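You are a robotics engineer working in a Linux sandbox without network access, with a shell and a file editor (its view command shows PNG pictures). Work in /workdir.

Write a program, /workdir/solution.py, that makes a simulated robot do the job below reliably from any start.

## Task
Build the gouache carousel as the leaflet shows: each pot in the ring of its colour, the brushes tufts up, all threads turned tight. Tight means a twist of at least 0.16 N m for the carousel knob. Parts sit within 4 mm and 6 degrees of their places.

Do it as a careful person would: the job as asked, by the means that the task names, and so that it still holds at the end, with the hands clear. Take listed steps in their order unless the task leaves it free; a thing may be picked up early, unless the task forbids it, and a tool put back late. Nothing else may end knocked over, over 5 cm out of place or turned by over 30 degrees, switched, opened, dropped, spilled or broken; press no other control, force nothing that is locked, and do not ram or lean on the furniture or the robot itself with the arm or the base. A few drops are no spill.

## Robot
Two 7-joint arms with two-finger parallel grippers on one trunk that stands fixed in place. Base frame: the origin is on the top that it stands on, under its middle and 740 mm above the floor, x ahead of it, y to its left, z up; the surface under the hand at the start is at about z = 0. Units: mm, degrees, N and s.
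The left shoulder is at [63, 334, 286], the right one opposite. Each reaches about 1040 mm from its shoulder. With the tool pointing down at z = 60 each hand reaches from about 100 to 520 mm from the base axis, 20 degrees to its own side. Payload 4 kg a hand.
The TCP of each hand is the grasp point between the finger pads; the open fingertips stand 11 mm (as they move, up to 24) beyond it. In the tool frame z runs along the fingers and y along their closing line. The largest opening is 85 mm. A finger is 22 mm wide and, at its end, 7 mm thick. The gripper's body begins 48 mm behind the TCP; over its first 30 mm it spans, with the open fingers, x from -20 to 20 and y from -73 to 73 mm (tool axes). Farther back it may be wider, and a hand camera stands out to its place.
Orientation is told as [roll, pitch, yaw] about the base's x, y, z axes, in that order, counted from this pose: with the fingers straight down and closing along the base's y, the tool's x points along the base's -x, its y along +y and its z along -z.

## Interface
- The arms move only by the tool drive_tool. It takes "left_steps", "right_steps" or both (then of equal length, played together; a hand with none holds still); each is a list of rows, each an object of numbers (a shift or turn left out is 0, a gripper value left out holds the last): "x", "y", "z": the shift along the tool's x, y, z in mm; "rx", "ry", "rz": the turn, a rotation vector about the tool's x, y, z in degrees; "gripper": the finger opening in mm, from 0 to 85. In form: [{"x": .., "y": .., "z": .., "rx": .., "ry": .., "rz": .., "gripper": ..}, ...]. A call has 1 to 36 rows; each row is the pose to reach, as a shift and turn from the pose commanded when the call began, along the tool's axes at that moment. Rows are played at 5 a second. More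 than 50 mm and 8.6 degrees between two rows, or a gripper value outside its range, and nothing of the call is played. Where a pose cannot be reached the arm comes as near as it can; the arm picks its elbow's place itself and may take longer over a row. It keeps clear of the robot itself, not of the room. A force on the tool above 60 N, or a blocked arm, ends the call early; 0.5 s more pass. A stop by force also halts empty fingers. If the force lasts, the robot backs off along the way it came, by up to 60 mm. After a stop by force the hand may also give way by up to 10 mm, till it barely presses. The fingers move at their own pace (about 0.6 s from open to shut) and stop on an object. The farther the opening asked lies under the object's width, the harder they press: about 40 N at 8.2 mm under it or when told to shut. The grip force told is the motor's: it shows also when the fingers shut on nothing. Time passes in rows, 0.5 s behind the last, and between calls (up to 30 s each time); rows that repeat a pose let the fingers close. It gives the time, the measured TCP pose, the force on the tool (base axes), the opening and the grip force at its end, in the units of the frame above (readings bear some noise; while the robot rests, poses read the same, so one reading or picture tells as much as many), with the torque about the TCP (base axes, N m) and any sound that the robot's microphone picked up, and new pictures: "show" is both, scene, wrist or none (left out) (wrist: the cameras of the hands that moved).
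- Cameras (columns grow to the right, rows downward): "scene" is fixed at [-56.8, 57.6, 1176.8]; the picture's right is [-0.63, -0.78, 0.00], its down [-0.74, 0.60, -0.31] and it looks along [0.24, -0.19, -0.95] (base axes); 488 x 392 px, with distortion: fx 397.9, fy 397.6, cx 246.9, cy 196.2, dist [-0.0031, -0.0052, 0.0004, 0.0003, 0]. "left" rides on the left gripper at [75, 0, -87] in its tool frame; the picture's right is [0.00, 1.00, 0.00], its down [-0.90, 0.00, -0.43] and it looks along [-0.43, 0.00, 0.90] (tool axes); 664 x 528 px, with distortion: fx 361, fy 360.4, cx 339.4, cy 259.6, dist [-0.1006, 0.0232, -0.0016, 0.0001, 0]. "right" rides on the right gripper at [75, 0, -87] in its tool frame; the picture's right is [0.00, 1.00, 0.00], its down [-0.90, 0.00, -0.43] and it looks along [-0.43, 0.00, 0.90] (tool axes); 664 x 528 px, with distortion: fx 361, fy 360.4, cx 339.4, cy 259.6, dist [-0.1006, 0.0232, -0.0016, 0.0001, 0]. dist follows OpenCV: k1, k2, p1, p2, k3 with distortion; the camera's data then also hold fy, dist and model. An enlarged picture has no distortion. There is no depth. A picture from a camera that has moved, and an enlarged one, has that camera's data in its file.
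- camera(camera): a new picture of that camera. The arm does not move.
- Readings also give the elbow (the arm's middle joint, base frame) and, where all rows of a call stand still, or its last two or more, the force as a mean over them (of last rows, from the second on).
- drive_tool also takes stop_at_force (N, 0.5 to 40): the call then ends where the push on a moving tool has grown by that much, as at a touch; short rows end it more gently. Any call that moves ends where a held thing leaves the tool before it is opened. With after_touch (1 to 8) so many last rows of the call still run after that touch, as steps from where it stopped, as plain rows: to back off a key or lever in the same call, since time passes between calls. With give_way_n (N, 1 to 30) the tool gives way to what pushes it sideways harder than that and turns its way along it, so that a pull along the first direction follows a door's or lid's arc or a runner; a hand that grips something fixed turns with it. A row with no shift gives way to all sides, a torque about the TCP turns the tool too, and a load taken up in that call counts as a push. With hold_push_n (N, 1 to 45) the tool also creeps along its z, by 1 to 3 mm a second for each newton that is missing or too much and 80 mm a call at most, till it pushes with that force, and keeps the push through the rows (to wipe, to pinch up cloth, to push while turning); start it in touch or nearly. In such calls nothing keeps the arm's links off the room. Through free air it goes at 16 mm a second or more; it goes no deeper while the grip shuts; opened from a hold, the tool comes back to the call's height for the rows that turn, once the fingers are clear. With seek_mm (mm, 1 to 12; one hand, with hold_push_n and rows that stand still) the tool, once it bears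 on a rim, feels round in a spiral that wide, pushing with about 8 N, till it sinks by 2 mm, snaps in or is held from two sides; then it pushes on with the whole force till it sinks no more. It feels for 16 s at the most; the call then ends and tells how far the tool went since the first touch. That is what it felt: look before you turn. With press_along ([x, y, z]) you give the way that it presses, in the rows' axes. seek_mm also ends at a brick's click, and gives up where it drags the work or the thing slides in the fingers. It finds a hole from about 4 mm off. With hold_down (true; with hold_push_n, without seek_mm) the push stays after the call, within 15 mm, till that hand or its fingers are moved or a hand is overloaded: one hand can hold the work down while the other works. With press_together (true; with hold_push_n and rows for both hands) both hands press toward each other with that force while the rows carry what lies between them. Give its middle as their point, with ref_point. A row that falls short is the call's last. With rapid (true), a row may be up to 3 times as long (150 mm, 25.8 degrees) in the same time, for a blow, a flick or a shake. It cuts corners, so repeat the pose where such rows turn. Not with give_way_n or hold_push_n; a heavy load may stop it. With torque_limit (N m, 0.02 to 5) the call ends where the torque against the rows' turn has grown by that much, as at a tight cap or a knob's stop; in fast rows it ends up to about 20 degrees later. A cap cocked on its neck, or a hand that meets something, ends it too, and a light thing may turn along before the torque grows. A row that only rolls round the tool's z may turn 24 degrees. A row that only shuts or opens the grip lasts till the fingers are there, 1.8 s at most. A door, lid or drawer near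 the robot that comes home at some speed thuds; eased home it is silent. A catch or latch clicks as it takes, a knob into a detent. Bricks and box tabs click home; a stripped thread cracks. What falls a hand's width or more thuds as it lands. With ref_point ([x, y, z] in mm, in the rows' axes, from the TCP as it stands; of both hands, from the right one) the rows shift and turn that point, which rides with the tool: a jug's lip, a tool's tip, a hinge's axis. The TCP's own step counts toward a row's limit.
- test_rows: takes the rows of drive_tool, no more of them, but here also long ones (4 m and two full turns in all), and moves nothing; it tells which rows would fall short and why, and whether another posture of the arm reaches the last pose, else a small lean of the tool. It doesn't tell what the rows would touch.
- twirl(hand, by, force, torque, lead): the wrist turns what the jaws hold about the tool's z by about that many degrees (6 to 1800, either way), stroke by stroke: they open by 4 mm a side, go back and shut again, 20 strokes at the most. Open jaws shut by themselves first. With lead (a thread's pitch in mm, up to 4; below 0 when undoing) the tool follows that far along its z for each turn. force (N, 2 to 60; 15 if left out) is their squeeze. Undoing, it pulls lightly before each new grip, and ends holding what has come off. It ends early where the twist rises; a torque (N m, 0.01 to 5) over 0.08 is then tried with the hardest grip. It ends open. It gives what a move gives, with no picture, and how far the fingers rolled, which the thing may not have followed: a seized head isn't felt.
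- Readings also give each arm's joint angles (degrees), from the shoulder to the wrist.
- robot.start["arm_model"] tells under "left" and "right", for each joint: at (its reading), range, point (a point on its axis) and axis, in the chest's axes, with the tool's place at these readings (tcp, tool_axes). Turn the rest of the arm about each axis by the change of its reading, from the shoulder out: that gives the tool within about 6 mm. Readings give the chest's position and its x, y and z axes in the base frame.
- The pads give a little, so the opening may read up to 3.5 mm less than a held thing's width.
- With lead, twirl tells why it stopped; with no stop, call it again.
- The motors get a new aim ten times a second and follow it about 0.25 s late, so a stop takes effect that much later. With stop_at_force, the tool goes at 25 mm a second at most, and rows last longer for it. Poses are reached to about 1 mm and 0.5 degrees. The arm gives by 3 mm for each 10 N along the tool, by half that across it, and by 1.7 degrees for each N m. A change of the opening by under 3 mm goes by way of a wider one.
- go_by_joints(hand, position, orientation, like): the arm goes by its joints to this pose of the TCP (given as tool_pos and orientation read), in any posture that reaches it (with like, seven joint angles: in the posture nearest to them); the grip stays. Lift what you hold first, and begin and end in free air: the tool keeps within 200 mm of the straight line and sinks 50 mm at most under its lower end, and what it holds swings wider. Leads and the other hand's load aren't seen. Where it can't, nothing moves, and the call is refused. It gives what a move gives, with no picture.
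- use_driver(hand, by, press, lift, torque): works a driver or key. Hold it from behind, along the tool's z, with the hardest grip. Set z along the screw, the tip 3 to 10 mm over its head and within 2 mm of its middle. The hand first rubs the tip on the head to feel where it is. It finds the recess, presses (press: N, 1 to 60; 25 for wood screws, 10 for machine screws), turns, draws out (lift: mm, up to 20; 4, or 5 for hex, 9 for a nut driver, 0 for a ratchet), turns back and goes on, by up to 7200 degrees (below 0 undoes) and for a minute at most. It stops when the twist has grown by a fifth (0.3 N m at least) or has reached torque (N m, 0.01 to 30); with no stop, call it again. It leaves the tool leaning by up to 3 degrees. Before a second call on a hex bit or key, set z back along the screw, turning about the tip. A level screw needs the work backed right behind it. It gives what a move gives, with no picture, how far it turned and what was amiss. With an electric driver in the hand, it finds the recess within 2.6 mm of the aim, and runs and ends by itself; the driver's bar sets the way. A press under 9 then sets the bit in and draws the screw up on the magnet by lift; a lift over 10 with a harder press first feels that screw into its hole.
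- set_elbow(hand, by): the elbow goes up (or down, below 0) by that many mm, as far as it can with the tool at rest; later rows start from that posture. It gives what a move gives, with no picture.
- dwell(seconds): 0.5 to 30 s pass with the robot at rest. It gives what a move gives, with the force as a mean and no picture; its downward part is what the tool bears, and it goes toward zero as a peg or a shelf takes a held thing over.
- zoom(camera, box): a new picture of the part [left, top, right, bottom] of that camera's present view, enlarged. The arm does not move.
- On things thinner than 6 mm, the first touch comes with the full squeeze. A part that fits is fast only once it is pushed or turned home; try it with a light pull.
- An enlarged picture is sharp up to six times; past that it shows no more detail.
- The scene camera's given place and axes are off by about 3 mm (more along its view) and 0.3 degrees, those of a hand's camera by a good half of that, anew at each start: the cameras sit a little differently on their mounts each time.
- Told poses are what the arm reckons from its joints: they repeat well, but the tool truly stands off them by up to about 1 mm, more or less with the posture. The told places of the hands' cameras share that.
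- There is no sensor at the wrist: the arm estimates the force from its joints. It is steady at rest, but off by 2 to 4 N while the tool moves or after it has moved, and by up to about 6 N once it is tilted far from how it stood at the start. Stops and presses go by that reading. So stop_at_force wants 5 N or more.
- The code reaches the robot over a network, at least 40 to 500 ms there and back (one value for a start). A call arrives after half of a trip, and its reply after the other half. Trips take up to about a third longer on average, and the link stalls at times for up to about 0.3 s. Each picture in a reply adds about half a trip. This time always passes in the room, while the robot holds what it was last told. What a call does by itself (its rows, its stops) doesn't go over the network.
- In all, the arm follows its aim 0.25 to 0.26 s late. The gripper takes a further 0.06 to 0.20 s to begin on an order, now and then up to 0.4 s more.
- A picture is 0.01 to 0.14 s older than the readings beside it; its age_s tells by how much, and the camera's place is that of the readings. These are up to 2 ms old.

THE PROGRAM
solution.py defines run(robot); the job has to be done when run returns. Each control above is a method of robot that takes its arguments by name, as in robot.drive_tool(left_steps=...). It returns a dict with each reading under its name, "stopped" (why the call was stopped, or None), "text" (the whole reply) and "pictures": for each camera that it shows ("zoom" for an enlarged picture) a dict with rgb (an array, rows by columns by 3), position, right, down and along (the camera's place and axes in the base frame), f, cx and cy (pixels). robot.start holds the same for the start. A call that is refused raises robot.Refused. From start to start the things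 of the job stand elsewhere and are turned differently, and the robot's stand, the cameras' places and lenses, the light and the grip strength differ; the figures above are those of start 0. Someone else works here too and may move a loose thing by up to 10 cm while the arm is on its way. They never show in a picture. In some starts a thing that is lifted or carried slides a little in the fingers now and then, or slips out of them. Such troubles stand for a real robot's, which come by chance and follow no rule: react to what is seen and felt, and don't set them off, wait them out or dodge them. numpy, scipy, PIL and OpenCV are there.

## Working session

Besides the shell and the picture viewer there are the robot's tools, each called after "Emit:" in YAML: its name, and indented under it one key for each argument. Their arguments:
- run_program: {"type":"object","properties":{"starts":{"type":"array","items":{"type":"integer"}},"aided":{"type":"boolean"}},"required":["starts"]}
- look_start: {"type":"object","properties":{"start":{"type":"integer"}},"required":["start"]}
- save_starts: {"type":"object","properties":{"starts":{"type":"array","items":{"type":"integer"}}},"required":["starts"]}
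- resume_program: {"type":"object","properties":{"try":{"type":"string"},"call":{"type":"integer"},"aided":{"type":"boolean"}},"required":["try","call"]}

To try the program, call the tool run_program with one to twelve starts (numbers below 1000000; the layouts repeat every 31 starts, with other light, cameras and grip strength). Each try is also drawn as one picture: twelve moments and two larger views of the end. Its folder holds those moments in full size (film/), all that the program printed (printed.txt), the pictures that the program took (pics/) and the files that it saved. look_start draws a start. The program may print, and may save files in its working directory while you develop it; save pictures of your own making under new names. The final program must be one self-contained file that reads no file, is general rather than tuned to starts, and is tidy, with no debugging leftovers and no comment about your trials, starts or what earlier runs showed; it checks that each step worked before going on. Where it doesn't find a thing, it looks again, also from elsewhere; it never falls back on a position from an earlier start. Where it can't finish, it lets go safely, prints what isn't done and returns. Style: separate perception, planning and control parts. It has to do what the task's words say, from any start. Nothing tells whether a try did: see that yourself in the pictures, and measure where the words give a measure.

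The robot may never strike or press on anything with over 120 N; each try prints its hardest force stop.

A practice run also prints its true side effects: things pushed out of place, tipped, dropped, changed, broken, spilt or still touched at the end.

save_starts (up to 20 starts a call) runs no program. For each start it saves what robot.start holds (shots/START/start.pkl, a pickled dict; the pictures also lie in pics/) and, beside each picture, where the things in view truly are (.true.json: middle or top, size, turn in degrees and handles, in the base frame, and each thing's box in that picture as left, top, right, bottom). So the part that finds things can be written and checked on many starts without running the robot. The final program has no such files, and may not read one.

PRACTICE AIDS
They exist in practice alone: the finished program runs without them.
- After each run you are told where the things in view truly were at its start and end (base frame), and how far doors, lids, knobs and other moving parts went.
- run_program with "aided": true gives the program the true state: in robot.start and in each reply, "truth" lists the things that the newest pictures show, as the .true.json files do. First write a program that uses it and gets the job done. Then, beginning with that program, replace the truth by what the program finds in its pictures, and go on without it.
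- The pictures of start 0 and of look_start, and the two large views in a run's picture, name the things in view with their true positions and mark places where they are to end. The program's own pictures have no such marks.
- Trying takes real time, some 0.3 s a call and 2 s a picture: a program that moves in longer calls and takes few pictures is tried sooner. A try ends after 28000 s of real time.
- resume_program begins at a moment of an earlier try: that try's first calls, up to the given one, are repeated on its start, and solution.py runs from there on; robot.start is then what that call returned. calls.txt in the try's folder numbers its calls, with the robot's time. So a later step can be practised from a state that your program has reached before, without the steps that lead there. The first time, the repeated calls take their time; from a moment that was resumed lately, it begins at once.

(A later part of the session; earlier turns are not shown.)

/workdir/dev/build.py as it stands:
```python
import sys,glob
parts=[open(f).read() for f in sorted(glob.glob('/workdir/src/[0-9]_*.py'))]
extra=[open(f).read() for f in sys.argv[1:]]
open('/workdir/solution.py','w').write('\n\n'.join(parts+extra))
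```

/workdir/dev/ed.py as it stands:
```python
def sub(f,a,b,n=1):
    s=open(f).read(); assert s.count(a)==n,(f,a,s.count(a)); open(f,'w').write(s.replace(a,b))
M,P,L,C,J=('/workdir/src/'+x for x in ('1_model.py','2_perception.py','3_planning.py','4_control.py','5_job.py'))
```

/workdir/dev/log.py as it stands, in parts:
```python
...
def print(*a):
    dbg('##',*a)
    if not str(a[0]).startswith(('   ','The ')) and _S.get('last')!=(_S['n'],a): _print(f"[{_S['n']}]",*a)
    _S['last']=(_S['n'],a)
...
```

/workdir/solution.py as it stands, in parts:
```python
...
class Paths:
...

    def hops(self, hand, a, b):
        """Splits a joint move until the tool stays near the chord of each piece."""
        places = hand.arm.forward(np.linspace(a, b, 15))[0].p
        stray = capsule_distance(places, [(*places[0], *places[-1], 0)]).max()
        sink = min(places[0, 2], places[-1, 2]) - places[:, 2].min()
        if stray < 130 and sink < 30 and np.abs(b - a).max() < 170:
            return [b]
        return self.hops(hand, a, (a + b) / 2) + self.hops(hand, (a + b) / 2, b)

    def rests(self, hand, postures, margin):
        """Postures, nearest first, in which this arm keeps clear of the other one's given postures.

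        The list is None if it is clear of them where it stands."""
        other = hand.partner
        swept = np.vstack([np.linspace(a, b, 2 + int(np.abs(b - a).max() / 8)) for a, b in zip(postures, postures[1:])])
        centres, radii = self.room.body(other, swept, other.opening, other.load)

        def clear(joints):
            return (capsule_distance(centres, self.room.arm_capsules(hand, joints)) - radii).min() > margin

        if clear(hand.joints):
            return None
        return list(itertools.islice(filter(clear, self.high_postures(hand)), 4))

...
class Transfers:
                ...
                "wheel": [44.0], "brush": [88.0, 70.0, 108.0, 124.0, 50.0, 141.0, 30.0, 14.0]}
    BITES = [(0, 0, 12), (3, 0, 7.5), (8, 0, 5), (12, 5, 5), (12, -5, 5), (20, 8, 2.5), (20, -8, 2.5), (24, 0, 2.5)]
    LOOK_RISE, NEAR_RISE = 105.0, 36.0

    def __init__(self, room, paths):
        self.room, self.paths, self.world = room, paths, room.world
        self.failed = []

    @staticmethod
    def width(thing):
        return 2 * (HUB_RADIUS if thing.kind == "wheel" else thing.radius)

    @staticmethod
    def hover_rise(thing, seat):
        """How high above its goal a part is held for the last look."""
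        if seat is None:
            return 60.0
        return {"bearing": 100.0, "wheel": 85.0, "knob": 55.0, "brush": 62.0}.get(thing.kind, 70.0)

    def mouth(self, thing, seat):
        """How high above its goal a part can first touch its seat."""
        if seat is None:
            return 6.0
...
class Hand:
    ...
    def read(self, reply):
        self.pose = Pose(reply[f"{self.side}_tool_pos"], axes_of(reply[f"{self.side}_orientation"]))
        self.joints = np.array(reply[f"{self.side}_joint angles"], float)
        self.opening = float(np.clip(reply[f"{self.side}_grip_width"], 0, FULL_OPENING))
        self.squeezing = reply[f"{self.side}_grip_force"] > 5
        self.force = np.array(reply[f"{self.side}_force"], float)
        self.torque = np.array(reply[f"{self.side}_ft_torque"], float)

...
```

```bash
cd /workdir && cat > /tmp/e.py <<'EOF'
exec(open('/workdir/dev/ed.py').read())
s=open(L).read(); a=s.index('    def hops(self'); b=s.index('    def rests(self')
open(L,'w').write(s[:a]+'''    @staticmethod
    def hops(hand, a, b):
        """Splits a joint move into short ones, since over a long one the robot may pick a way of its own."""
        longest = 50.0 if hand.load is None else 25.0
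        return np.linspace(a, b, 2 + int(np.abs(b - a).max() / longest))[1:]

'''+s[b:])
EOF
python3 /tmp/e.py; OMP_NUM_THREADS=1 timeout 300 python3 dev/t13.py 3 | tail -1 | cut -c250-; python3 dev/build.py; python3 -c "import solution"; grep -n "open(\|pickle\|truth\|import " solution.py; ls runs | grep -E '^01[4-9]|^02' | sed 's/.*start//' | sort -n | uniq | tr '\n' ' '; cp -r src src_v6
```

```text
 'over': 1832, 'in': 803, 'off': 0} 24 s
8:import contextlib
9:import copy
10:import functools
11:import itertools
12:import math
13:from collections import namedtuple
15:import cv2
16:import numpy as np
17:from scipy.spatial.transform import Rotation
1 2 3 5 6 7 8 9 10 11 12 13 14 15 16 17 18 19 20 21 22 23 24 25 27 28 30 
```

Emit:
run_program:
  starts: [124,125,127,128,131,134,136,137,150,153]

```text
start 124: the program ran to its end; ended at 1324 s after 647 calls; force stops 0; side effects: none; picture: runs/026_start124/film.png
truly, at the start (base frame, mm): bearing ring middle [93.0, 5.0, 5.0], turned -90.0 degrees; paint wheel middle [459.0, 217.0, 25.0], turned 5.0 degrees; small lemon gouache pot middle [314.0, -317.0, 20.0], turned -61.0 degrees; small gold gouache pot middle [163.0, -265.0, 20.0], turned -169.0 degrees; small orange gouache pot middle [129.0, -203.0, 20.0], turned 66.0 degrees; small scarlet gouache pot middle [239.0, -395.0, 20.0], turned 113.0 degrees; small rose gouache pot middle [7.0, -256.0, 20.0], turned 31.0 degrees; small violet gouache pot middle [42.0, -164.0, 20.0], turned -94.0 degrees; small cobalt gouache pot middle [391.0, 1.0, 20.0], turned 38.0 degrees; small green gouache pot middle [399.0, -541.0, 20.0], turned -122.0 degrees; small umber gouache pot middle [409.0, -368.0, 20.0], turned -44.0 degrees; small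 black gouache pot middle [274.0, -511.0, 20.0], turned -1.0 degrees; small white gouache pot middle [160.0, -580.0, 20.0], turned 141.0 degrees; rinsing cup middle [420.0, -179.0, 20.0], turned 161.0 degrees; rinsing cup middle [331.0, -236.0, 20.0], turned 112.0 degrees; gouache brush middle [156.0, 149.0, 16.0], turned 33.0 degrees
truly, at the end (base frame, mm): paint wheel middle [285.0, -115.0, 49.0], turned -1.0 degrees; small lemon gouache pot middle [286.0, -9.0, 50.0], turned -51.0 degrees; small gold gouache pot middle [339.0, -24.0, 50.0], turned 161.0 degrees; small orange gouache pot middle [377.0, -63.0, 50.0], turned 65.0 degrees; small scarlet gouache pot middle [391.0, -116.0, 50.0], turned 132.0 degrees; small rose gouache pot middle [377.0, -168.0, 50.0], turned -19.0 degrees; small violet gouache pot middle [337.0, -208.0, 50.0], turned -64.0 degrees; small cobalt gouache pot middle [284.0, -220.0, 50.0], turned 18.0 degrees; small turquoise gouache pot middle [232.0, -205.0, 50.0], turned -41.0 degrees; small green gouache pot middle [193.0, -167.0, 50.0], turned -22.0 degrees; small umber gouache pot middle [180.0, -113.0, 50.0], turned 6.0 degrees; small black gouache pot middle [194.0, -61.0, 50.0], turned 99.0 degrees; small white gouache pot middle [234.0, -23.0, 50.0], turned -90.0 degrees; rinsing cup middle [327.0, -144.0, 50.0], turned 150.0 degrees; rinsing cup middle [242.0, -144.0, 50.0], turned 131.0 degrees; gouache brush middle [286.0, -56.0, 119.0], turned 149.0 degrees
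The right hand takes the bearing ring to: on the base
Trouble: the bearing ring is not where it was
The left hand takes the bearing ring to: on the base
The right hand takes the rinsing cup to: a free place
The left hand takes the rinsing cup to: a free place
The right hand takes the wheel to: on the bearing
The right hand takes the knob to: on the thread
The knob resists with 0.36 N m and is down tight
The left hand takes the rinsing cup to: cup ring 1
The right hand takes the rinsing cup to: cup ring 0
The left hand takes the scarlet pot to: scarlet
The left hand takes the orange pot to: orange
The left hand takes the gold pot to: gold
The left hand takes the lemon pot to: lemon
The right hand takes the turquoise pot to: turquoise
The right hand takes the cobalt pot to: cobalt
The left hand takes the violet pot to: violet
The right hand takes the rose pot to: rose
The right hand takes the white pot to: white
The right hand takes the black pot to: black
The right hand takes the umber pot to: umber
The right hand takes the green pot to: green
The right hand takes the brush to: tube 0
The left hand takes the brush to: tube 1
The right hand takes the brush to: tube 2
The carousel is built.

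start 125: the program ran to its end; ended at 1456 s after 586 calls; force stops 0; side effects: none; picture: runs/026_start125/film.png
truly, at the start (base frame, mm): bearing ring middle [119.0, -125.0, 5.0], turned 27.0 degrees; paint wheel middle [506.0, 201.0, 25.0], turned 101.0 degrees; small lemon gouache pot middle [326.0, -353.0, 20.0], turned 109.0 degrees; small gold gouache pot middle [262.0, -332.0, 20.0], turned 107.0 degrees; small orange gouache pot middle [472.0, -154.0, 20.0], turned -11.0 degrees; small scarlet gouache pot middle [339.0, -548.0, 20.0], turned 51.0 degrees; small rose gouache pot middle [329.0, -233.0, 20.0], turned -151.0 degrees; small cobalt gouache pot middle [201.0, -513.0, 20.0], turned -94.0 degrees; small turquoise gouache pot middle [315.0, -459.0, 20.0], turned -4.0 degrees; small green gouache pot middle [159.0, -409.0, 20.0], turned -107.0 degrees; small umber gouache pot middle [166.0, -229.0, 20.0], turned 135.0 degrees; small black gouache pot middle [452.0, -211.0, 20.0], turned -180.0 degrees; small white gouache pot middle [255.0, -263.0, 20.0], turned -48.0 degrees; rinsing cup middle [493.0, -16.0, 20.0], turned -78.0 degrees; rinsing cup middle [497.0, -449.0, 20.0], turned -5.0 degrees; gouache brush middle [143.0, 85.0, 16.0], turned -10.0 degrees
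truly, at the end (base frame, mm): paint wheel middle [335.0, -115.0, 49.0], turned 3.0 degrees; small lemon gouache pot middle [331.0, -10.0, 50.0], turned 158.0 degrees; small gold gouache pot middle [385.0, -21.0, 50.0], turned 139.0 degrees; small orange gouache pot middle [425.0, -57.0, 50.0], turned 9.0 degrees; small scarlet gouache pot middle [442.0, -110.0, 50.0], turned 122.0 degrees; small rose gouache pot middle [430.0, -164.0, 50.0], turned -162.0 degrees; small violet gouache pot middle [393.0, -204.0, 50.0], turned 76.0 degrees; small cobalt gouache pot middle [341.0, -220.0, 50.0], turned -24.0 degrees; small turquoise gouache pot middle [287.0, -208.0, 50.0], turned 57.0 degrees; small green gouache pot middle [246.0, -172.0, 50.0], turned 3.0 degrees; small umber gouache pot middle [230.0, -120.0, 50.0], turned 135.0 degrees; small black gouache pot middle [242.0, -67.0, 50.0], turned 151.0 degrees; small white gouache pot middle [279.0, -26.0, 50.0], turned 2.0 degrees; rinsing cup middle [380.0, -143.0, 50.0], turned -88.0 degrees; rinsing cup middle [294.0, -146.0, 50.0], turned 66.0 degrees; gouache brush middle [333.0, -57.0, 119.0], turned 130.0 degrees
The left hand takes the bearing ring to: on the base
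The right hand takes the orange pot to: a free place
The right hand takes the rose pot to: a free place
Trouble: the rose pot is not where it was
The left hand takes the wheel to: on the bearing
The left hand takes the knob to: on the thread
The knob resists with 0.39 N m and is down tight
The left hand takes the rinsing cup to: cup ring 1
The right hand takes the rinsing cup to: cup ring 0
The right hand takes the scarlet pot to: scarlet
The right hand takes the orange pot to: orange
The left hand takes the gold pot to: gold
The right hand takes the lemon pot to: lemon
The right hand takes the turquoise pot to: turquoise
The right hand takes the cobalt pot to: cobalt
The right hand takes the violet pot to: violet
The left hand takes the rose pot to: rose
The left hand takes the white pot to: white
The left hand takes the black pot to: black
The left hand takes the umber pot to: umber
The right hand takes the green pot to: green
The right hand takes the brush to: tube 0
The right hand takes the brush to: tube 1
The right hand takes the brush to: tube 2
The carousel is built.

start 127: the program ran to its end; ended at 1339 s after 637 calls; force stops 0; side effects: none; picture: runs/026_start127/film.png
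truly, at the start (base frame, mm): bearing ring middle [184.0, -38.0, 5.0], turned 161.0 degrees; paint wheel middle [480.0, 136.0, 25.0], turned 123.0 degrees; small lemon gouache pot middle [381.0, -416.0, 20.0], turned 76.0 degrees; small gold gouache pot middle [280.0, -431.0, 20.0], turned 117.0 degrees; small orange gouache pot middle [271.0, -591.0, 20.0], turned 178.0 degrees; small scarlet gouache pot middle [157.0, -417.0, 20.0], turned -52.0 degrees; small rose gouache pot middle [27.0, -422.0, 20.0], turned 82.0 degrees; small cobalt gouache pot middle [393.0, -211.0, 20.0], turned 179.0 degrees; small turquoise gouache pot middle [216.0, -282.0, 20.0], turned -33.0 degrees; small green gouache pot middle [284.0, -287.0, 20.0], turned 175.0 degrees; small umber gouache pot middle [158.0, -110.0, 20.0], turned 82.0 degrees; small black gouache pot middle [10.0, -198.0, 20.0], turned -16.0 degrees; small white gouache pot middle [149.0, -303.0, 20.0], turned -10.0 degrees; rinsing cup middle [450.0, -592.0, 20.0], turned -93.0 degrees; rinsing cup middle [333.0, -346.0, 20.0], turned 9.0 degrees; gouache brush middle [71.0, 143.0, 16.0], turned 12.0 degrees
truly, at the end (base frame, mm): paint wheel middle [286.0, -165.0, 49.0], turned 3.0 degrees; small lemon gouache pot middle [281.0, -59.0, 50.0], turned 139.0 degrees; small gold gouache pot middle [334.0, -70.0, 50.0], turned -151.0 degrees; small orange gouache pot middle [375.0, -107.0, 50.0], turned -80.0 degrees; small scarlet gouache pot middle [392.0, -159.0, 50.0], turned 10.0 degrees; small rose gouache pot middle [381.0, -213.0, 50.0], turned -169.0 degrees; small violet gouache pot middle [343.0, -255.0, 50.0], turned -8.0 degrees; small cobalt gouache pot middle [291.0, -272.0, 50.0], turned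 171.0 degrees; small turquoise gouache pot middle [237.0, -259.0, 50.0], turned -32.0 degrees; small green gouache pot middle [196.0, -223.0, 50.0], turned 145.0 degrees; small umber gouache pot middle [181.0, -170.0, 50.0], turned 82.0 degrees; small black gouache pot middle [191.0, -117.0, 50.0], turned -46.0 degrees; small white gouache pot middle [228.0, -76.0, 50.0], turned -31.0 degrees; rinsing cup middle [330.0, -192.0, 50.0], turned -70.0 degrees; rinsing cup middle [244.0, -196.0, 50.0], turned 49.0 degrees; gouache brush middle [283.0, -107.0, 119.0], turned 120.0 degrees
The left hand takes the bearing ring to: on the base
Trouble: the bearing ring is not where it was
The right hand takes the bearing ring to: on the base
The right hand takes the turquoise pot to: a free place
The left hand takes the cobalt pot to: a free place
The left hand takes the umber pot to: a free place
The right hand takes the green pot to: a free place
The left hand takes the wheel to: on the bearing
The right hand takes the knob to: on the thread
The knob resists with 0.31 N m and is down tight
The right hand takes the rinsing cup to: cup ring 1
The right hand takes the rinsing cup to: cup ring 0
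The right hand takes the scarlet pot to: scarlet
The right hand takes the orange pot to: orange
The right hand takes the gold pot to: gold
The right hand takes the lemon pot to: lemon
The right hand takes the turquoise pot to: turquoise
The left hand takes the cobalt pot to: cobalt
The right hand takes the violet pot to: violet
The right hand takes the rose pot to: rose
The left hand takes the white pot to: white
The right hand takes the black pot to: black
The left hand takes the umber pot to: umber
The left hand takes the green pot to: green
The right hand takes the brush to: tube 0
The right hand takes the brush to: tube 1
The right hand takes the brush to: tube 2
The carousel is built.

start 128: the program ran to its end; ended at 1164 s after 552 calls; force stops 0; side effects: none; picture: runs/026_start128/film.png
truly, at the start (base frame, mm): bearing ring middle [194.0, 252.0, 5.0], turned 129.0 degrees; paint wheel middle [535.0, 564.0, 25.0], turned -103.0 degrees; small lemon gouache pot middle [329.0, -37.0, 20.0], turned 85.0 degrees; small gold gouache pot middle [484.0, -128.0, 20.0], turned 17.0 degrees; small orange gouache pot middle [468.0, 9.0, 20.0], turned 10.0 degrees; small scarlet gouache pot middle [379.0, 27.0, 20.0], turned 30.0 degrees; small rose gouache pot middle [94.0, -87.0, 20.0], turned 172.0 degrees; small cobalt gouache pot middle [384.0, -137.0, 20.0], turned -140.0 degrees; small turquoise gouache pot middle [155.0, -296.0, 20.0], turned 27.0 degrees; small green gouache pot middle [160.0, 89.0, 20.0], turned 177.0 degrees; small umber gouache pot middle [247.0, -44.0, 20.0], turned -80.0 degrees; small black gouache pot middle [469.0, 85.0, 20.0], turned -99.0 degrees; small white gouache pot middle [261.0, -132.0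, 20.0], turned -96.0 degrees; rinsing cup middle [472.0, 272.0, 20.0], turned 159.0 degrees; rinsing cup middle [384.0, -278.0, 20.0], turned 150.0 degrees; gouache brush middle [191.0, 513.0, 16.0], turned -6.0 degrees
truly, at the end (base frame, mm): paint wheel middle [336.0, 185.0, 49.0], turned -3.0 degrees; small lemon gouache pot middle [341.0, 291.0, 50.0], turned 165.0 degrees; small gold gouache pot middle [393.0, 274.0, 50.0], turned 68.0 degrees; small orange gouache pot middle [430.0, 233.0, 50.0], turned 29.0 degrees; small scarlet gouache pot middle [442.0, 180.0, 50.0], turned 70.0 degrees; small rose gouache pot middle [425.0, 127.0, 50.0], turned -79.0 degrees; small violet gouache pot middle [384.0, 90.0, 50.0], turned 16.0 degrees; small cobalt gouache pot middle [330.0, 79.0, 50.0], turned -131.0 degrees; small turquoise gouache pot middle [278.0, 97.0, 50.0], turned 56.0 degrees; small green gouache pot middle [241.0, 138.0, 50.0], turned 166.0 degrees; small umber gouache pot middle [230.0, 191.0, 50.0], turned -71.0 degrees; small black gouache pot middle [246.0, 243.0, 50.0], turned -10.0 degrees; small white gouache pot middle [287.0, 279.0, 50.0], turned -67.0 degrees; rinsing cup middle [292.0, 158.0, 50.0], turned 139.0 degrees; rinsing cup middle [377.0, 153.0, 50.0], turned 180.0 degrees; gouache brush middle [300.0, 232.0, 119.0], turned -90.0 degrees
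The right hand takes the bearing ring to: on the base
The left hand takes the wheel to: on the bearing
The right hand takes the knob to: on the thread
The knob resists with 0.55 N m and is down tight
The left hand takes the rinsing cup to: cup ring 1
The left hand takes the rinsing cup to: cup ring 0
The left hand takes the scarlet pot to: scarlet
The left hand takes the orange pot to: orange
The left hand takes the gold pot to: gold
The left hand takes the lemon pot to: lemon
The left hand takes the turquoise pot to: turquoise
The left hand takes the cobalt pot to: cobalt
The left hand takes the violet pot to: violet
The left hand takes the rose pot to: rose
The right hand takes the white pot to: white
The right hand takes the black pot to: black
The right hand takes the umber pot to: umber
The right hand takes the green pot to: green
The left hand takes the brush to: tube 0
The left hand takes the brush to: tube 1
The left hand takes the brush to: tube 2
The carousel is built.

start 131: the program ran to its end; ended at 1691 s after 735 calls; force stops 0; side effects: none; picture: runs/026_start131/film.png
truly, at the start (base frame, mm): bearing ring middle [149.0, 244.0, 5.0], turned -60.0 degrees; paint wheel middle [514.0, 427.0, 25.0], turned -144.0 degrees; small lemon gouache pot middle [398.0, -133.0, 20.0], turned 77.0 degrees; small gold gouache pot middle [136.0, -216.0, 20.0], turned 107.0 degrees; small orange gouache pot middle [278.0, -116.0, 20.0], turned -77.0 degrees; small scarlet gouache pot middle [222.0, 159.0, 20.0], turned -179.0 degrees; small rose gouache pot middle [447.0, -80.0, 20.0], turned -177.0 degrees; small violet gouache pot middle [175.0, -88.0, 20.0], turned -85.0 degrees; small cobalt gouache pot middle [200.0, 82.0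, 20.0], turned -8.0 degrees; small turquoise gouache pot middle [227.0, -364.0, 20.0], turned -110.0 degrees; small green gouache pot middle [354.0, -222.0, 20.0], turned 131.0 degrees; small umber gouache pot middle [444.0, 12.0, 20.0], turned -98.0 degrees; small black gouache pot middle [70.0, -203.0, 20.0], turned 112.0 degrees; small white gouache pot middle [322.0, -26.0, 20.0], turned 172.0 degrees; rinsing cup middle [260.0, -229.0, 20.0], turned -7.0 degrees; rinsing cup middle [502.0, -335.0, 20.0], turned 25.0 degrees
truly, at the end (base frame, mm): paint wheel middle [336.0, 85.0, 49.0], turned 5.0 degrees; small lemon gouache pot middle [328.0, 190.0, 50.0], turned 97.0 degrees; small gold gouache pot middle [382.0, 181.0, 50.0], turned 119.0 degrees; small orange gouache pot middle [423.0, 146.0, 50.0], turned -67.0 degrees; small scarlet gouache pot middle [442.0, 93.0, 50.0], turned 151.0 degrees; small rose gouache pot middle [432.0, 40.0, 50.0], turned -167.0 degrees; small violet gouache pot middle [397.0, -2.0, 50.0], turned -54.0 degrees; small cobalt gouache pot middle [344.0, -22.0, 50.0], turned -28.0 degrees; small turquoise gouache pot middle [290.0, -11.0, 50.0], turned -99.0 degrees; small green gouache pot middle [249.0, 25.0, 50.0], turned -169.0 degrees; small umber gouache pot middle [230.0, 76.0, 50.0], turned -120.0 degrees; small black gouache pot middle [239.0, 130.0, 50.0], turned -155.0 degrees; small white gouache pot middle [276.0, 172.0, 50.0], turned -170.0 degrees; rinsing cup middle [381.0, 58.0, 50.0], turned 23.0 degrees; rinsing cup middle [295.0, 52.0, 50.0], turned 85.0 degrees; gouache brush middle [294.0, 126.0, 119.0], turned -122.0 degrees
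The right hand takes the bearing ring to: on the base
The right hand takes the scarlet pot to: a free place
The right hand takes the cobalt pot to: a free place
The right hand takes the white pot to: a free place
The left hand takes the umber pot to: a free place
The left hand takes the wheel to: on the bearing
The right hand takes the knob to: on the thread
The knob resists with 0.31 N m and is down tight
The left hand takes the rinsing cup to: cup ring 1
The right hand takes the rinsing cup to: cup ring 0
The right hand takes the scarlet pot to: scarlet
The right hand takes the orange pot to: orange
The left hand takes the gold pot to: gold
The left hand takes the lemon pot to: lemon
The left hand takes the turquoise pot to: turquoise
The left hand takes the cobalt pot to: cobalt
The left hand takes the violet pot to: violet
Trouble: the violet pot slipped out of the fingers
The left hand takes the violet pot to: violet
The right hand takes the rose pot to: rose
The right hand takes the white pot to: white
The right hand takes the black pot to: black
Trouble: the black pot slipped out of the fingers
The left hand takes the black pot to: a free place
The right hand takes the black pot to: black
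The left hand takes the umber pot to: umber
The right hand takes the green pot to: green
The left hand takes the brush to: tube 0
The left hand takes the brush to: tube 1
The left hand takes the brush to: tube 2
The carousel is built.

start 134: the program ran to its end; ended at 1252 s after 616 calls; force stops 0; side effects: none; picture: runs/026_start134/film.png
truly, at the start (base frame, mm): bearing ring middle [118.0, 114.0, 5.0], turned -138.0 degrees; paint wheel middle [519.0, 301.0, 25.0], turned -62.0 degrees; small lemon gouache pot middle [371.0, -264.0, 20.0], turned 4.0 degrees; small gold gouache pot middle [59.0, -131.0, 20.0], turned -17.0 degrees; small orange gouache pot middle [459.0, -254.0, 20.0], turned 17.0 degrees; small scarlet gouache pot middle [233.0, 108.0, 20.0], turned 100.0 degrees; small rose gouache pot middle [172.0, -235.0, 20.0], turned 168.0 degrees; small cobalt gouache pot middle [458.0, -27.0, 20.0], turned -87.0 degrees; small turquoise gouache pot middle [397.0, -505.0, 20.0], turned 115.0 degrees; small green gouache pot middle [335.0, -442.0, 20.0], turned 161.0 degrees; small umber gouache pot middle [309.0, -142.0, 20.0], turned -35.0 degrees; small black gouache pot middle [146.0, -109.0, 20.0], turned -134.0 degrees; small white gouache pot middle [265.0, -432.0, 20.0], turned 84.0 degrees; rinsing cup middle [232.0, -305.0, 20.0], turned 7.0 degrees; rinsing cup middle [198.0, -37.0, 20.0], turned 159.0 degrees; gouache brush middle [180.0, 311.0, 16.0], turned 20.0 degrees
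truly, at the end (base frame, mm): paint wheel middle [335.0, -15.0, 49.0], turned 1.0 degrees; small lemon gouache pot middle [334.0, 91.0, 50.0], turned 26.0 degrees; small gold gouache pot middle [387.0, 76.0, 50.0], turned 25.0 degrees; small orange gouache pot middle [427.0, 40.0, 50.0], turned 60.0 degrees; small scarlet gouache pot middle [442.0, -14.0, 50.0], turned 112.0 degrees; small rose gouache pot middle [429.0, -66.0, 50.0], turned -161.0 degrees; small violet gouache pot middle [389.0, -106.0, 50.0], turned -75.0 degrees; small cobalt gouache pot middle [337.0, -122.0, 50.0], turned -105.0 degrees; small turquoise gouache pot middle [285.0, -108.0, 50.0], turned -174.0 degrees; small green gouache pot middle [245.0, -70.0, 50.0], turned -109.0 degrees; small umber gouache pot middle [230.0, -18.0, 50.0], turned -34.0 degrees; small black gouache pot middle [243.0, 35.0, 50.0], turned -128.0 degrees; small white gouache pot middle [280.0, 75.0, 50.0], turned 175.0 degrees; rinsing cup middle [378.0, -45.0, 50.0], turned 28.0 degrees; rinsing cup middle [293.0, -46.0, 50.0], turned 140.0 degrees; gouache brush middle [295.0, 26.0, 119.0], turned -159.0 degrees
The left hand takes the bearing ring to: on the base
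The right hand takes the rinsing cup to: a free place
The left hand takes the cobalt pot to: a free place
The left hand takes the umber pot to: a free place
The left hand takes the wheel to: on the bearing
The right hand takes the knob to: on the thread
The knob resists with 0.31 N m and is down tight
The left hand takes the rinsing cup to: cup ring 1
The right hand takes the rinsing cup to: cup ring 0
The left hand takes the scarlet pot to: scarlet
The right hand takes the orange pot to: orange
The left hand takes the gold pot to: gold
The left hand takes the lemon pot to: lemon
The right hand takes the turquoise pot to: turquoise
The left hand takes the cobalt pot to: cobalt
The right hand takes the violet pot to: violet
The left hand takes the rose pot to: rose
The right hand takes the white pot to: white
The left hand takes the black pot to: black
The left hand takes the umber pot to: umber
The right hand takes the green pot to: green
The right hand takes the brush to: tube 0
The left hand takes the brush to: tube 1
The left hand takes the brush to: tube 2
The carousel is built.

start 136: the program ran to its end; ended at 1205 s after 561 calls; force stops 0; side effects: none; picture: runs/026_start136/film.png
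truly, at the start (base frame, mm): bearing ring middle [192.0, 143.0, 5.0], turned 16.0 degrees; paint wheel middle [451.0, 264.0, 25.0], turned 174.0 degrees; small lemon gouache pot middle [464.0, -444.0, 20.0], turned -73.0 degrees; small gold gouache pot middle [131.0, -264.0, 20.0], turned -168.0 degrees; small orange gouache pot middle [479.0, -72.0, 20.0], turned -145.0 degrees; small scarlet gouache pot middle [23.0, -228.0, 20.0], turned -121.0 degrees; small rose gouache pot middle [72.0, -112.0, 20.0], turned 77.0 degrees; small violet gouache pot middle [316.0, -191.0, 20.0], turned -120.0 degrees; small cobalt gouache pot middle [349.0, -399.0, 20.0], turned 116.0 degrees; small turquoise gouache pot middle [461.0, -194.0, 20.0], turned 146.0 degrees; small green gouache pot middle [238.0, -271.0, 20.0], turned 144.0 degrees; small umber gouache pot middle [148.0, -180.0, 20.0], turned -180.0 degrees; small black gouache pot middle [152.0, -61.0, 20.0], turned -50.0 degrees; small white gouache pot middle [247.0, -369.0, 20.0], turned 49.0 degrees; rinsing cup middle [313.0, -289.0, 20.0], turned 58.0 degrees; rinsing cup middle [485.0, -363.0, 20.0], turned 73.0 degrees
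truly, at the end (base frame, mm): paint wheel middle [335.0, -14.0, 49.0], turned 5.0 degrees; small lemon gouache pot middle [326.0, 92.0, 50.0], turned -1.0 degrees; small gold gouache pot middle [380.0, 83.0, 50.0], turned -166.0 degrees; small orange gouache pot middle [422.0, 46.0, 50.0], turned -145.0 degrees; small scarlet gouache pot middle [441.0, -5.0, 50.0], turned -111.0 degrees; small rose gouache pot middle [432.0, -59.0, 50.0], turned 98.0 degrees; small violet gouache pot middle [396.0, -100.0, 50.0], turned -119.0 degrees; small cobalt gouache pot middle [345.0, -119.0, 50.0], turned 167.0 degrees; small turquoise gouache pot middle [291.0, -110.0, 50.0], turned 167.0 degrees; small green gouache pot middle [248.0, -76.0, 50.0], turned 124.0 degrees; small umber gouache pot middle [230.0, -24.0, 50.0], turned -159.0 degrees; small black gouache pot middle [239.0, 31.0, 50.0], turned -69.0 degrees; small white gouache pot middle [274.0, 72.0, 50.0], turned 119.0 degrees; rinsing cup middle [381.0, -41.0, 50.0], turned 80.0 degrees; rinsing cup middle [296.0, -47.0, 50.0], turned 164.0 degrees; gouache brush middle [293.0, 27.0, 119.0], turned -152.0 degrees
The left hand takes the bearing ring to: on the base
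Trouble: the bearing ring is not where it was
The right hand takes the bearing ring to: on the base
The left hand takes the wheel to: on the bearing
The right hand takes the knob to: on the thread
The knob resists with 0.30 N m and is down tight
The left hand takes the rinsing cup to: cup ring 1
The right hand takes the rinsing cup to: cup ring 0
The right hand takes the scarlet pot to: scarlet
The left hand takes the orange pot to: orange
The left hand takes the gold pot to: gold
The right hand takes the lemon pot to: lemon
The right hand takes the turquoise pot to: turquoise
The right hand takes the cobalt pot to: cobalt
The right hand takes the violet pot to: violet
The left hand takes the rose pot to: rose
The right hand takes the white pot to: white
The right hand takes the black pot to: black
The left hand takes the umber pot to: umber
The left hand takes the green pot to: green
The left hand takes the brush to: tube 0
The left hand takes the brush to: tube 1
The left hand takes the brush to: tube 2
The carousel is built.

start 137: the program ran to its end; ended at 1442 s after 654 calls; force stops 0; side effects: none; picture: runs/026_start137/film.png
truly, at the start (base frame, mm): bearing ring middle [242.0, 70.0, 5.0], turned 86.0 degrees; paint wheel middle [510.0, 202.0, 25.0], turned -141.0 degrees; small lemon gouache pot middle [168.0, -342.0, 20.0], turned 162.0 degrees; small gold gouache pot middle [309.0, -469.0, 20.0], turned 1.0 degrees; small orange gouache pot middle [250.0, -249.0, 20.0], turned 11.0 degrees; small scarlet gouache pot middle [460.0, -53.0, 20.0], turned 168.0 degrees; small rose gouache pot middle [452.0, -517.0, 20.0], turned 113.0 degrees; small violet gouache pot middle [181.0, -76.0, 20.0], turned 83.0 degrees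; small cobalt gouache pot middle [480.0, -302.0, 20.0], turned 126.0 degrees; small green gouache pot middle [331.0, -237.0, 20.0], turned 43.0 degrees; small umber gouache pot middle [215.0, -441.0, 20.0], turned -9.0 degrees; small black gouache pot middle [98.0, -105.0, 20.0], turned -43.0 degrees; small white gouache pot middle [386.0, -533.0, 20.0], turned 59.0 degrees; rinsing cup middle [212.0, -148.0, 20.0], turned 173.0 degrees; rinsing cup middle [334.0, -370.0, 20.0], turned 119.0 degrees; gouache brush middle [87.0, 140.0, 16.0], turned 20.0 degrees
truly, at the end (base frame, mm): paint wheel middle [335.0, -114.0, 49.0], turned 0.0 degrees; small lemon gouache pot middle [335.0, -9.0, 50.0], turned 124.0 degrees; small gold gouache pot middle [387.0, -22.0, 50.0], turned 41.0 degrees; small orange gouache pot middle [426.0, -61.0, 50.0], turned 83.0 degrees; small scarlet gouache pot middle [441.0, -114.0, 50.0], turned 159.0 degrees; small rose gouache pot middle [428.0, -166.0, 50.0], turned 163.0 degrees; small violet gouache pot middle [389.0, -206.0, 50.0], turned 73.0 degrees; small cobalt gouache pot middle [336.0, -220.0, 50.0], turned 147.0 degrees; small turquoise gouache pot middle [283.0, -206.0, 50.0], turned 144.0 degrees; small green gouache pot middle [244.0, -167.0, 50.0], turned 97.0 degrees; small umber gouache pot middle [229.0, -115.0, 50.0], turned 21.0 degrees; small black gouache pot middle [243.0, -62.0, 50.0], turned -33.0 degrees; small white gouache pot middle [281.0, -23.0, 50.0], turned 149.0 degrees; rinsing cup middle [378.0, -144.0, 50.0], turned -166.0 degrees; rinsing cup middle [293.0, -144.0, 50.0], turned 177.0 degrees; gouache brush middle [334.0, -56.0, 119.0], turned 150.0 degrees
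The left hand takes the bearing ring to: on the base
The left hand takes the rinsing cup to: a free place
The left hand takes the scarlet pot to: a free place
The right hand takes the green pot to: a free place
The right hand takes the wheel to: on the bearing
The right hand takes the knob to: on the thread
The knob resists with 0.36 N m and is down tight
The right hand takes the rinsing cup to: cup ring 0
The left hand takes the rinsing cup to: cup ring 1
The left hand takes the scarlet pot to: scarlet
The left hand takes the orange pot to: orange
The right hand takes the gold pot to: gold
The left hand takes the lemon pot to: lemon
The right hand takes the turquoise pot to: turquoise
The right hand takes the cobalt pot to: cobalt
The left hand takes the violet pot to: violet
The right hand takes the rose pot to: rose
The right hand takes the white pot to: white
The left hand takes the black pot to: black
The right hand takes the umber pot to: umber
Trouble: the umber pot slipped out of the fingers
The left hand takes the umber pot to: umber
The right hand takes the green pot to: green
The right hand takes the brush to: tube 0
The right hand takes the brush to: tube 1
The right hand takes the brush to: tube 2
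Trouble: the brush stopped 3.2 mm short of its place
The carousel is built.

start 150: the program ran to its end; ended at 1393 s after 669 calls; force stops 0; side effects: none; picture: runs/026_start150/film.png
truly, at the start (base frame, mm): bearing ring middle [168.0, 321.0, 5.0], turned 46.0 degrees; paint wheel middle [487.0, 557.0, 25.0], turned 28.0 degrees; small lemon gouache pot middle [390.0, 45.0, 20.0], turned -17.0 degrees; small gold gouache pot middle [288.0, 11.0, 20.0], turned -92.0 degrees; small orange gouache pot middle [452.0, -172.0, 20.0], turned 18.0 degrees; small scarlet gouache pot middle [146.0, 157.0, 20.0], turned 89.0 degrees; small rose gouache pot middle [55.0, -118.0, 20.0], turned 99.0 degrees; small violet gouache pot middle [451.0, 237.0, 20.0], turned 63.0 degrees; small cobalt gouache pot middle [360.0, -14.0, 20.0], turned 21.0 degrees; small turquoise gouache pot middle [319.0, -93.0, 20.0], turned 144.0 degrees; small green gouache pot middle [221.0, -170.0, 20.0], turned 8.0 degrees; small umber gouache pot middle [382.0, -276.0, 20.0], turned -49.0 degrees; small black gouache pot middle [84.0, 113.0, 20.0], turned -34.0 degrees; small white gouache pot middle [363.0, -182.0, 20.0], turned 53.0 degrees; rinsing cup middle [462.0, 147.0, 20.0], turned 69.0 degrees; rinsing cup middle [184.0, 0.0, 20.0], turned 33.0 degrees
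truly, at the end (base frame, mm): paint wheel middle [335.0, 185.0, 49.0], turned 0.0 degrees; small lemon gouache pot middle [336.0, 291.0, 50.0], turned -15.0 degrees; small gold gouache pot middle [389.0, 277.0, 50.0], turned -73.0 degrees; small orange gouache pot middle [428.0, 237.0, 50.0], turned 58.0 degrees; small scarlet gouache pot middle [441.0, 184.0, 50.0], turned 59.0 degrees; small rose gouache pot middle [427.0, 132.0, 50.0], turned -161.0 degrees; small violet gouache pot middle [388.0, 92.0, 50.0], turned 43.0 degrees; small cobalt gouache pot middle [335.0, 78.0, 50.0], turned 19.0 degrees; small turquoise gouache pot middle [282.0, 93.0, 50.0], turned 165.0 degrees; small green gouache pot middle [244.0, 132.0, 50.0], turned 59.0 degrees; small umber gouache pot middle [230.0, 185.0, 50.0], turned 8.0 degrees; small black gouache pot middle [243.0, 237.0, 50.0], turned -144.0 degrees; small white gouache pot middle [283.0, 277.0, 50.0], turned 93.0 degrees; rinsing cup middle [378.0, 154.0, 50.0], turned 60.0 degrees; rinsing cup middle [293.0, 155.0, 50.0], turned 23.0 degrees; gouache brush middle [298.0, 230.0, 119.0], turned -82.0 degrees
The right hand takes the bearing ring to: on the base
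The right hand takes the knob to: a free place
The left hand takes the rinsing cup to: a free place
The right hand takes the lemon pot to: a free place
The left hand takes the violet pot to: a free place
The left hand takes the wheel to: on the bearing
The right hand takes the knob to: on the thread
The knob resists with 0.49 N m and is down tight
The left hand takes the rinsing cup to: cup ring 1
The right hand takes the rinsing cup to: cup ring 0
The right hand takes the scarlet pot to: scarlet
The right hand takes the orange pot to: orange
The right hand takes the gold pot to: gold
The right hand takes the lemon pot to: lemon
The right hand takes the turquoise pot to: turquoise
The right hand takes the cobalt pot to: cobalt
Trouble: the cobalt pot slipped out of the fingers
The left hand takes the cobalt pot to: cobalt
The left hand takes the violet pot to: violet
The left hand takes the rose pot to: rose
The right hand takes the white pot to: white
The right hand takes the black pot to: black
Trouble: the black pot slipped out of the fingers
The left hand takes the black pot to: black
The right hand takes the umber pot to: umber
The left hand takes the green pot to: green
The left hand takes the brush to: tube 0
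The left hand takes the brush to: tube 1
The left hand takes the brush to: tube 2
The carousel is built.

start 153: the program ran to its end; ended at 1298 s after 594 calls; force stops 0; side effects: none; picture: runs/026_start153/film.png
truly, at the start (base frame, mm): bearing ring middle [460.0, 162.0, 5.0], turned 61.0 degrees; paint wheel middle [489.0, 547.0, 25.0], turned -119.0 degrees; small lemon gouache pot middle [292.0, -65.0, 20.0], turned -13.0 degrees; small gold gouache pot middle [383.0, 71.0, 20.0], turned -6.0 degrees; small orange gouache pot middle [470.0, -212.0, 20.0], turned 46.0 degrees; small scarlet gouache pot middle [340.0, -252.0, 20.0], turned -35.0 degrees; small rose gouache pot middle [325.0, 33.0, 20.0], turned -62.0 degrees; small violet gouache pot middle [412.0, 8.0, 20.0], turned 25.0 degrees; small cobalt gouache pot middle [485.0, -67.0, 20.0], turned 48.0 degrees; small turquoise gouache pot middle [428.0, -66.0, 20.0], turned -92.0 degrees; small green gouache pot middle [227.0, -50.0, 20.0], turned 111.0 degrees; small umber gouache pot middle [242.0, 25.0, 20.0], turned 35.0 degrees; small black gouache pot middle [61.0, 151.0, 20.0], turned -142.0 degrees; rinsing cup middle [539.0, -237.0, 20.0], turned 21.0 degrees; rinsing cup middle [384.0, -139.0, 20.0], turned 54.0 degrees; gouache brush middle [148.0, 471.0, 16.0], turned -20.0 degrees
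truly, at the end (base frame, mm): paint wheel middle [335.0, 185.0, 49.0], turned 2.0 degrees; small lemon gouache pot middle [331.0, 290.0, 50.0], turned 16.0 degrees; small gold gouache pot middle [385.0, 279.0, 50.0], turned 34.0 degrees; small orange gouache pot middle [425.0, 241.0, 50.0], turned 85.0 degrees; small scarlet gouache pot middle [442.0, 189.0, 50.0], turned 5.0 degrees; small rose gouache pot middle [429.0, 135.0, 50.0], turned -70.0 degrees; small violet gouache pot middle [392.0, 94.0, 50.0], turned 34.0 degrees; small cobalt gouache pot middle [339.0, 78.0, 50.0], turned 48.0 degrees; small turquoise gouache pot middle [286.0, 92.0, 50.0], turned -62.0 degrees; small green gouache pot middle [246.0, 129.0, 50.0], turned 130.0 degrees; small umber gouache pot middle [230.0, 181.0, 50.0], turned 44.0 degrees; small black gouache pot middle [242.0, 234.0, 50.0], turned -134.0 degrees; small white gouache pot middle [279.0, 275.0, 50.0], turned -140.0 degrees; rinsing cup middle [294.0, 154.0, 50.0], turned 71.0 degrees; rinsing cup middle [379.0, 157.0, 50.0], turned 82.0 degrees; gouache brush middle [298.0, 225.0, 119.0], turned -82.0 degrees
The left hand takes the bearing ring to: on the base
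The left hand takes the gold pot to: a free place
The left hand takes the rose pot to: a free place
Trouble: the rose pot is not where it was
The right hand takes the rose pot to: a free place
The left hand takes the wheel to: on the bearing
The left hand takes the knob to: on the thread
The knob resists with 0.31 N m and is down tight
The left hand takes the rinsing cup to: cup ring 1
The right hand takes the rinsing cup to: cup ring 0
The left hand takes the scarlet pot to: scarlet
The right hand takes the orange pot to: orange
The left hand takes the gold pot to: gold
The left hand takes the lemon pot to: lemon
The right hand takes the turquoise pot to: turquoise
The left hand takes the cobalt pot to: cobalt
The left hand takes the violet pot to: violet
The right hand takes the rose pot to: rose
The right hand takes the white pot to: white
The right hand takes the black pot to: black
The right hand takes the umber pot to: umber
The right hand takes the green pot to: green
The left hand takes the brush to: tube 0
The left hand takes the brush to: tube 1
The left hand takes the brush to: tube 2
The carousel is built.
```

```bash
cd /workdir && ls runs/026_start124 runs/026_start124/film | head -24; ls runs/026_start124/pics | tail -4; cat > /tmp/m.py <<'EOF'
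import numpy as np
# wheel x,y,turn; lemon,gold,orange,scarlet,rose,violet,cobalt,turquoise,green,umber,black,white; cups
D={124:"285 -115 -1 286 -9 339 -24 377 -63 391 -116 377 -168 337 -208 284 -220 232 -205 193 -167 180 -113 194 -61 234 -23 327 -144 242 -144",
125:"335 -115 3 331 -10 385 -21 425 -57 442 -110 430 -164 393 -204 341 -220 287 -208 246 -172 230 -120 242 -67 279 -26 380 -143 294 -146",
127:"286 -165 3 281 -59 334 -70 375 -107 392 -159 381 -213 343 -255 291 -272 237 -259 196 -223 181 -170 191 -117 228 -76 330 -192 244 -196",
128:"336 185 -3 341 291 393 274 430 233 442 180 425 127 384 90 330 79 278 97 241 138 230 191 246 243 287 279 377 153 292 158",
131:"336 85 5 328 190 382 181 423 146 442 93 432 40 397 -2 344 -22 290 -11 249 25 230 76 239 130 276 172 381 58 295 52",
134:"335 -15 1 334 91 387 76 427 40 442 -14 429 -66 389 -106 337 -122 285 -108 245 -70 230 -18 243 35 280 75 378 -45 293 -46",
136:"335 -14 5 326 92 380 83 422 46 441 -5 432 -59 396 -100 345 -119 291 -110 248 -76 230 -24 239 31 274 72 381 -41 296 -47",
137:"335 -114 0 335 -9 387 -22 426 -61 441 -114 428 -166 389 -206 336 -220 283 -206 244 -167 229 -115 243 -62 281 -23 378 -144 293 -144",
150:"335 185 0 336 291 389 277 428 237 441 184 427 132 388 92 335 78 282 93 244 132 230 185 243 237 283 277 378 154 293 155",
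153:"335 185 2 331 290 385 279 425 241 442 189 429 135 392 94 339 78 286 92 246 129 230 181 242 234 279 275 379 157 294 154"}
ang=np.array([90,60,30,0,330,300,270,240,210,180,150,120,325,215.]); rad=np.array([106]*12+[52]*2)
for k,s in D.items():
    v=np.array(s.split(),float); a=np.radians(ang+v[2]); print(k,np.linalg.norm(v[3:].reshape(-1,2)-v[:2]-rad[:,None]*np.c_[np.cos(a),np.sin(a)],axis=1).max().round(1),end='; ')
EOF
python3 /tmp/m.py; python3 - <<'EOF'
import cv2,glob,numpy as np
ims=[]
for n in (124,125,127,128,131,134,136,137,150,153):
    f=sorted(x for x in glob.glob(f'/workdir/runs/026_start{n}/pics/*') if not x.endswith('json'))[-1]
    im=cv2.resize(cv2.imread(f),None,fx=.62,fy=.62,interpolation=cv2.INTER_AREA); cv2.putText(im,str(n),(4,16),0,.6,(0,255,255),2); ims.append(im)
ims+=[0*ims[0]]*2
cv2.imwrite('/workdir/view/x.png',np.vstack([np.hstack(ims[i:i+4]) for i in (0,4,8)]))
EOF
```

```text
runs/026_start124:
calls.txt
film
film.png
pics
printed.txt
solution.py

runs/026_start124/film:
00_0s.png
01_39s.png
02_84s.png
03_126s.png
04_182s.png
05_253s.png
06_349s.png
07_628s.png
08_862s.png
09_1006s.png
10_1177s.png
11_1324s.png
692_right.json
692_right.png
698_right.json
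698_right.png
124 2.0; 125 1.9; 127 1.4; 128 1.3; 131 1.9; 134 1.8; 136 1.4; 137 1.6; 150 1.6; 153 1.4; 
```

View /workdir/view/x.png

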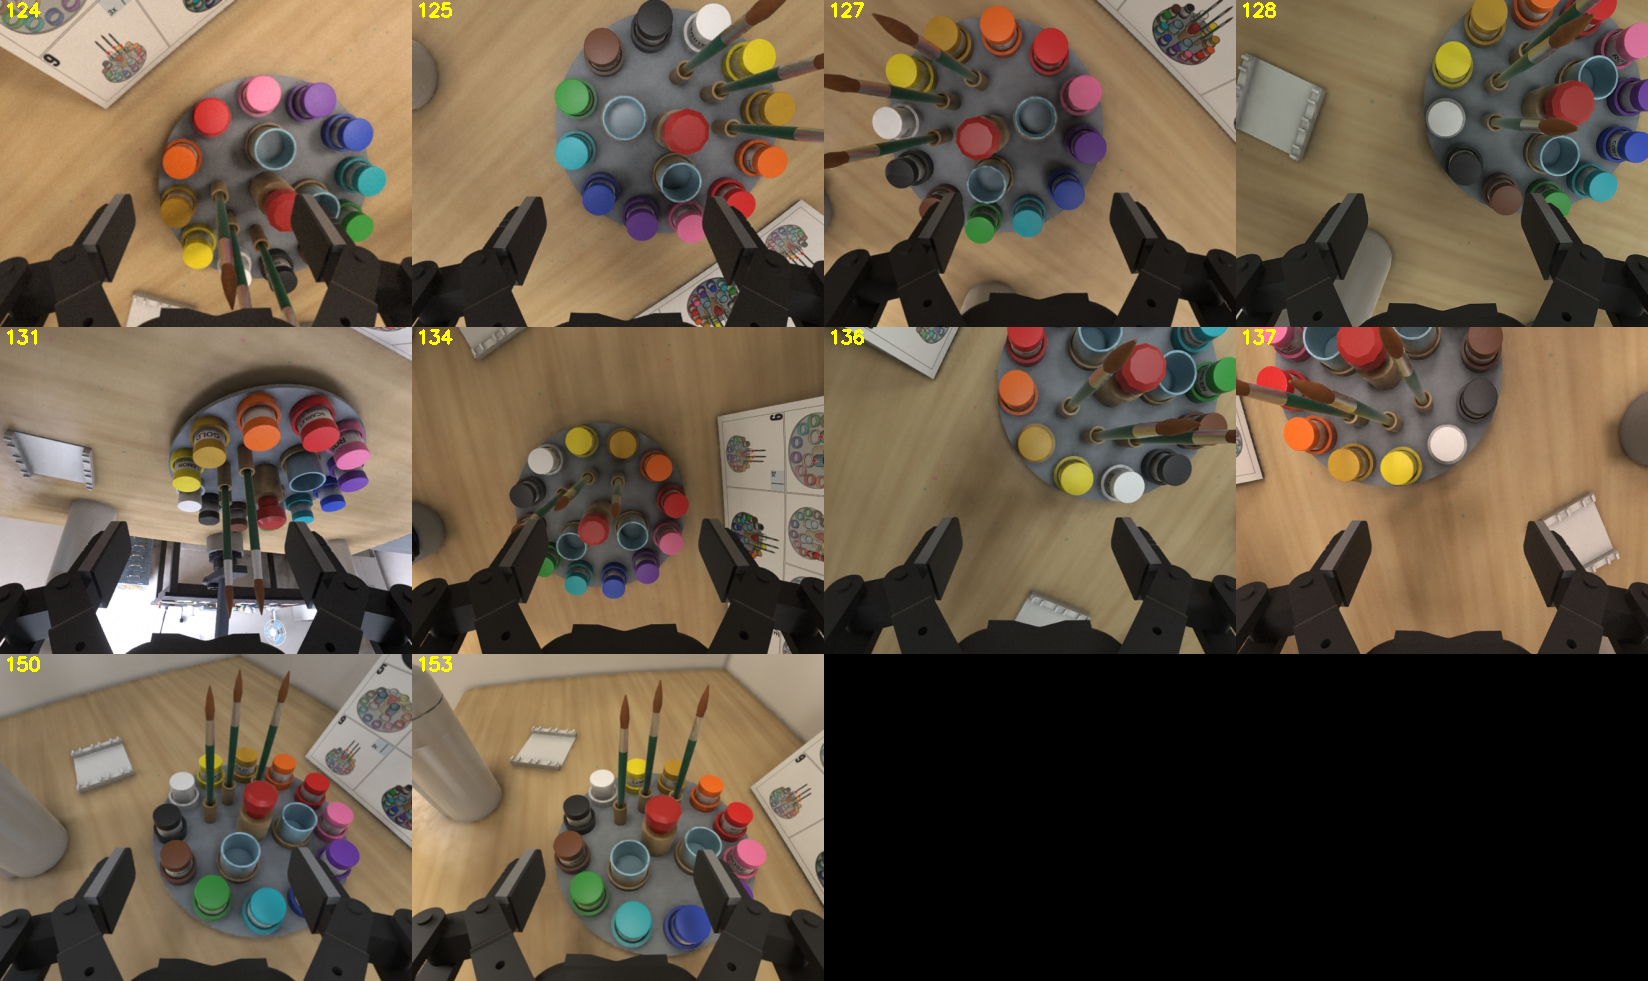

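```bash
cd /workdir && for d in runs/026_start*; do cmp -s solution.py $d/solution.py && echo "$d same" || echo "$d DIFFERENT"; done; wc -l solution.py; ls runs/026_start124 runs/026_start124/film; ls runs/026_start124/pics | tail -12; grep -nE "open\(|pickle|np\.load|imread|truth" solution.py
```

```text
runs/026_start124 same
runs/026_start125 same
runs/026_start127 same
runs/026_start128 same
runs/026_start131 same
runs/026_start134 same
runs/026_start136 same
runs/026_start137 same
runs/026_start150 same
runs/026_start153 same
2525 solution.py
runs/026_start124:
calls.txt
film
film.png
pics
printed.txt
solution.py

runs/026_start124/film:
00_0s.png
01_39s.png
02_84s.png
03_126s.png
04_182s.png
05_253s.png
06_349s.png
07_628s.png
08_862s.png
09_1006s.png
10_1177s.png
11_1324s.png
665_right.json
665_right.png
679_right.json
679_right.png
681_right.json
681_right.png
686_right.json
686_right.png
692_right.json
692_right.png
698_right.json
698_right.png
```

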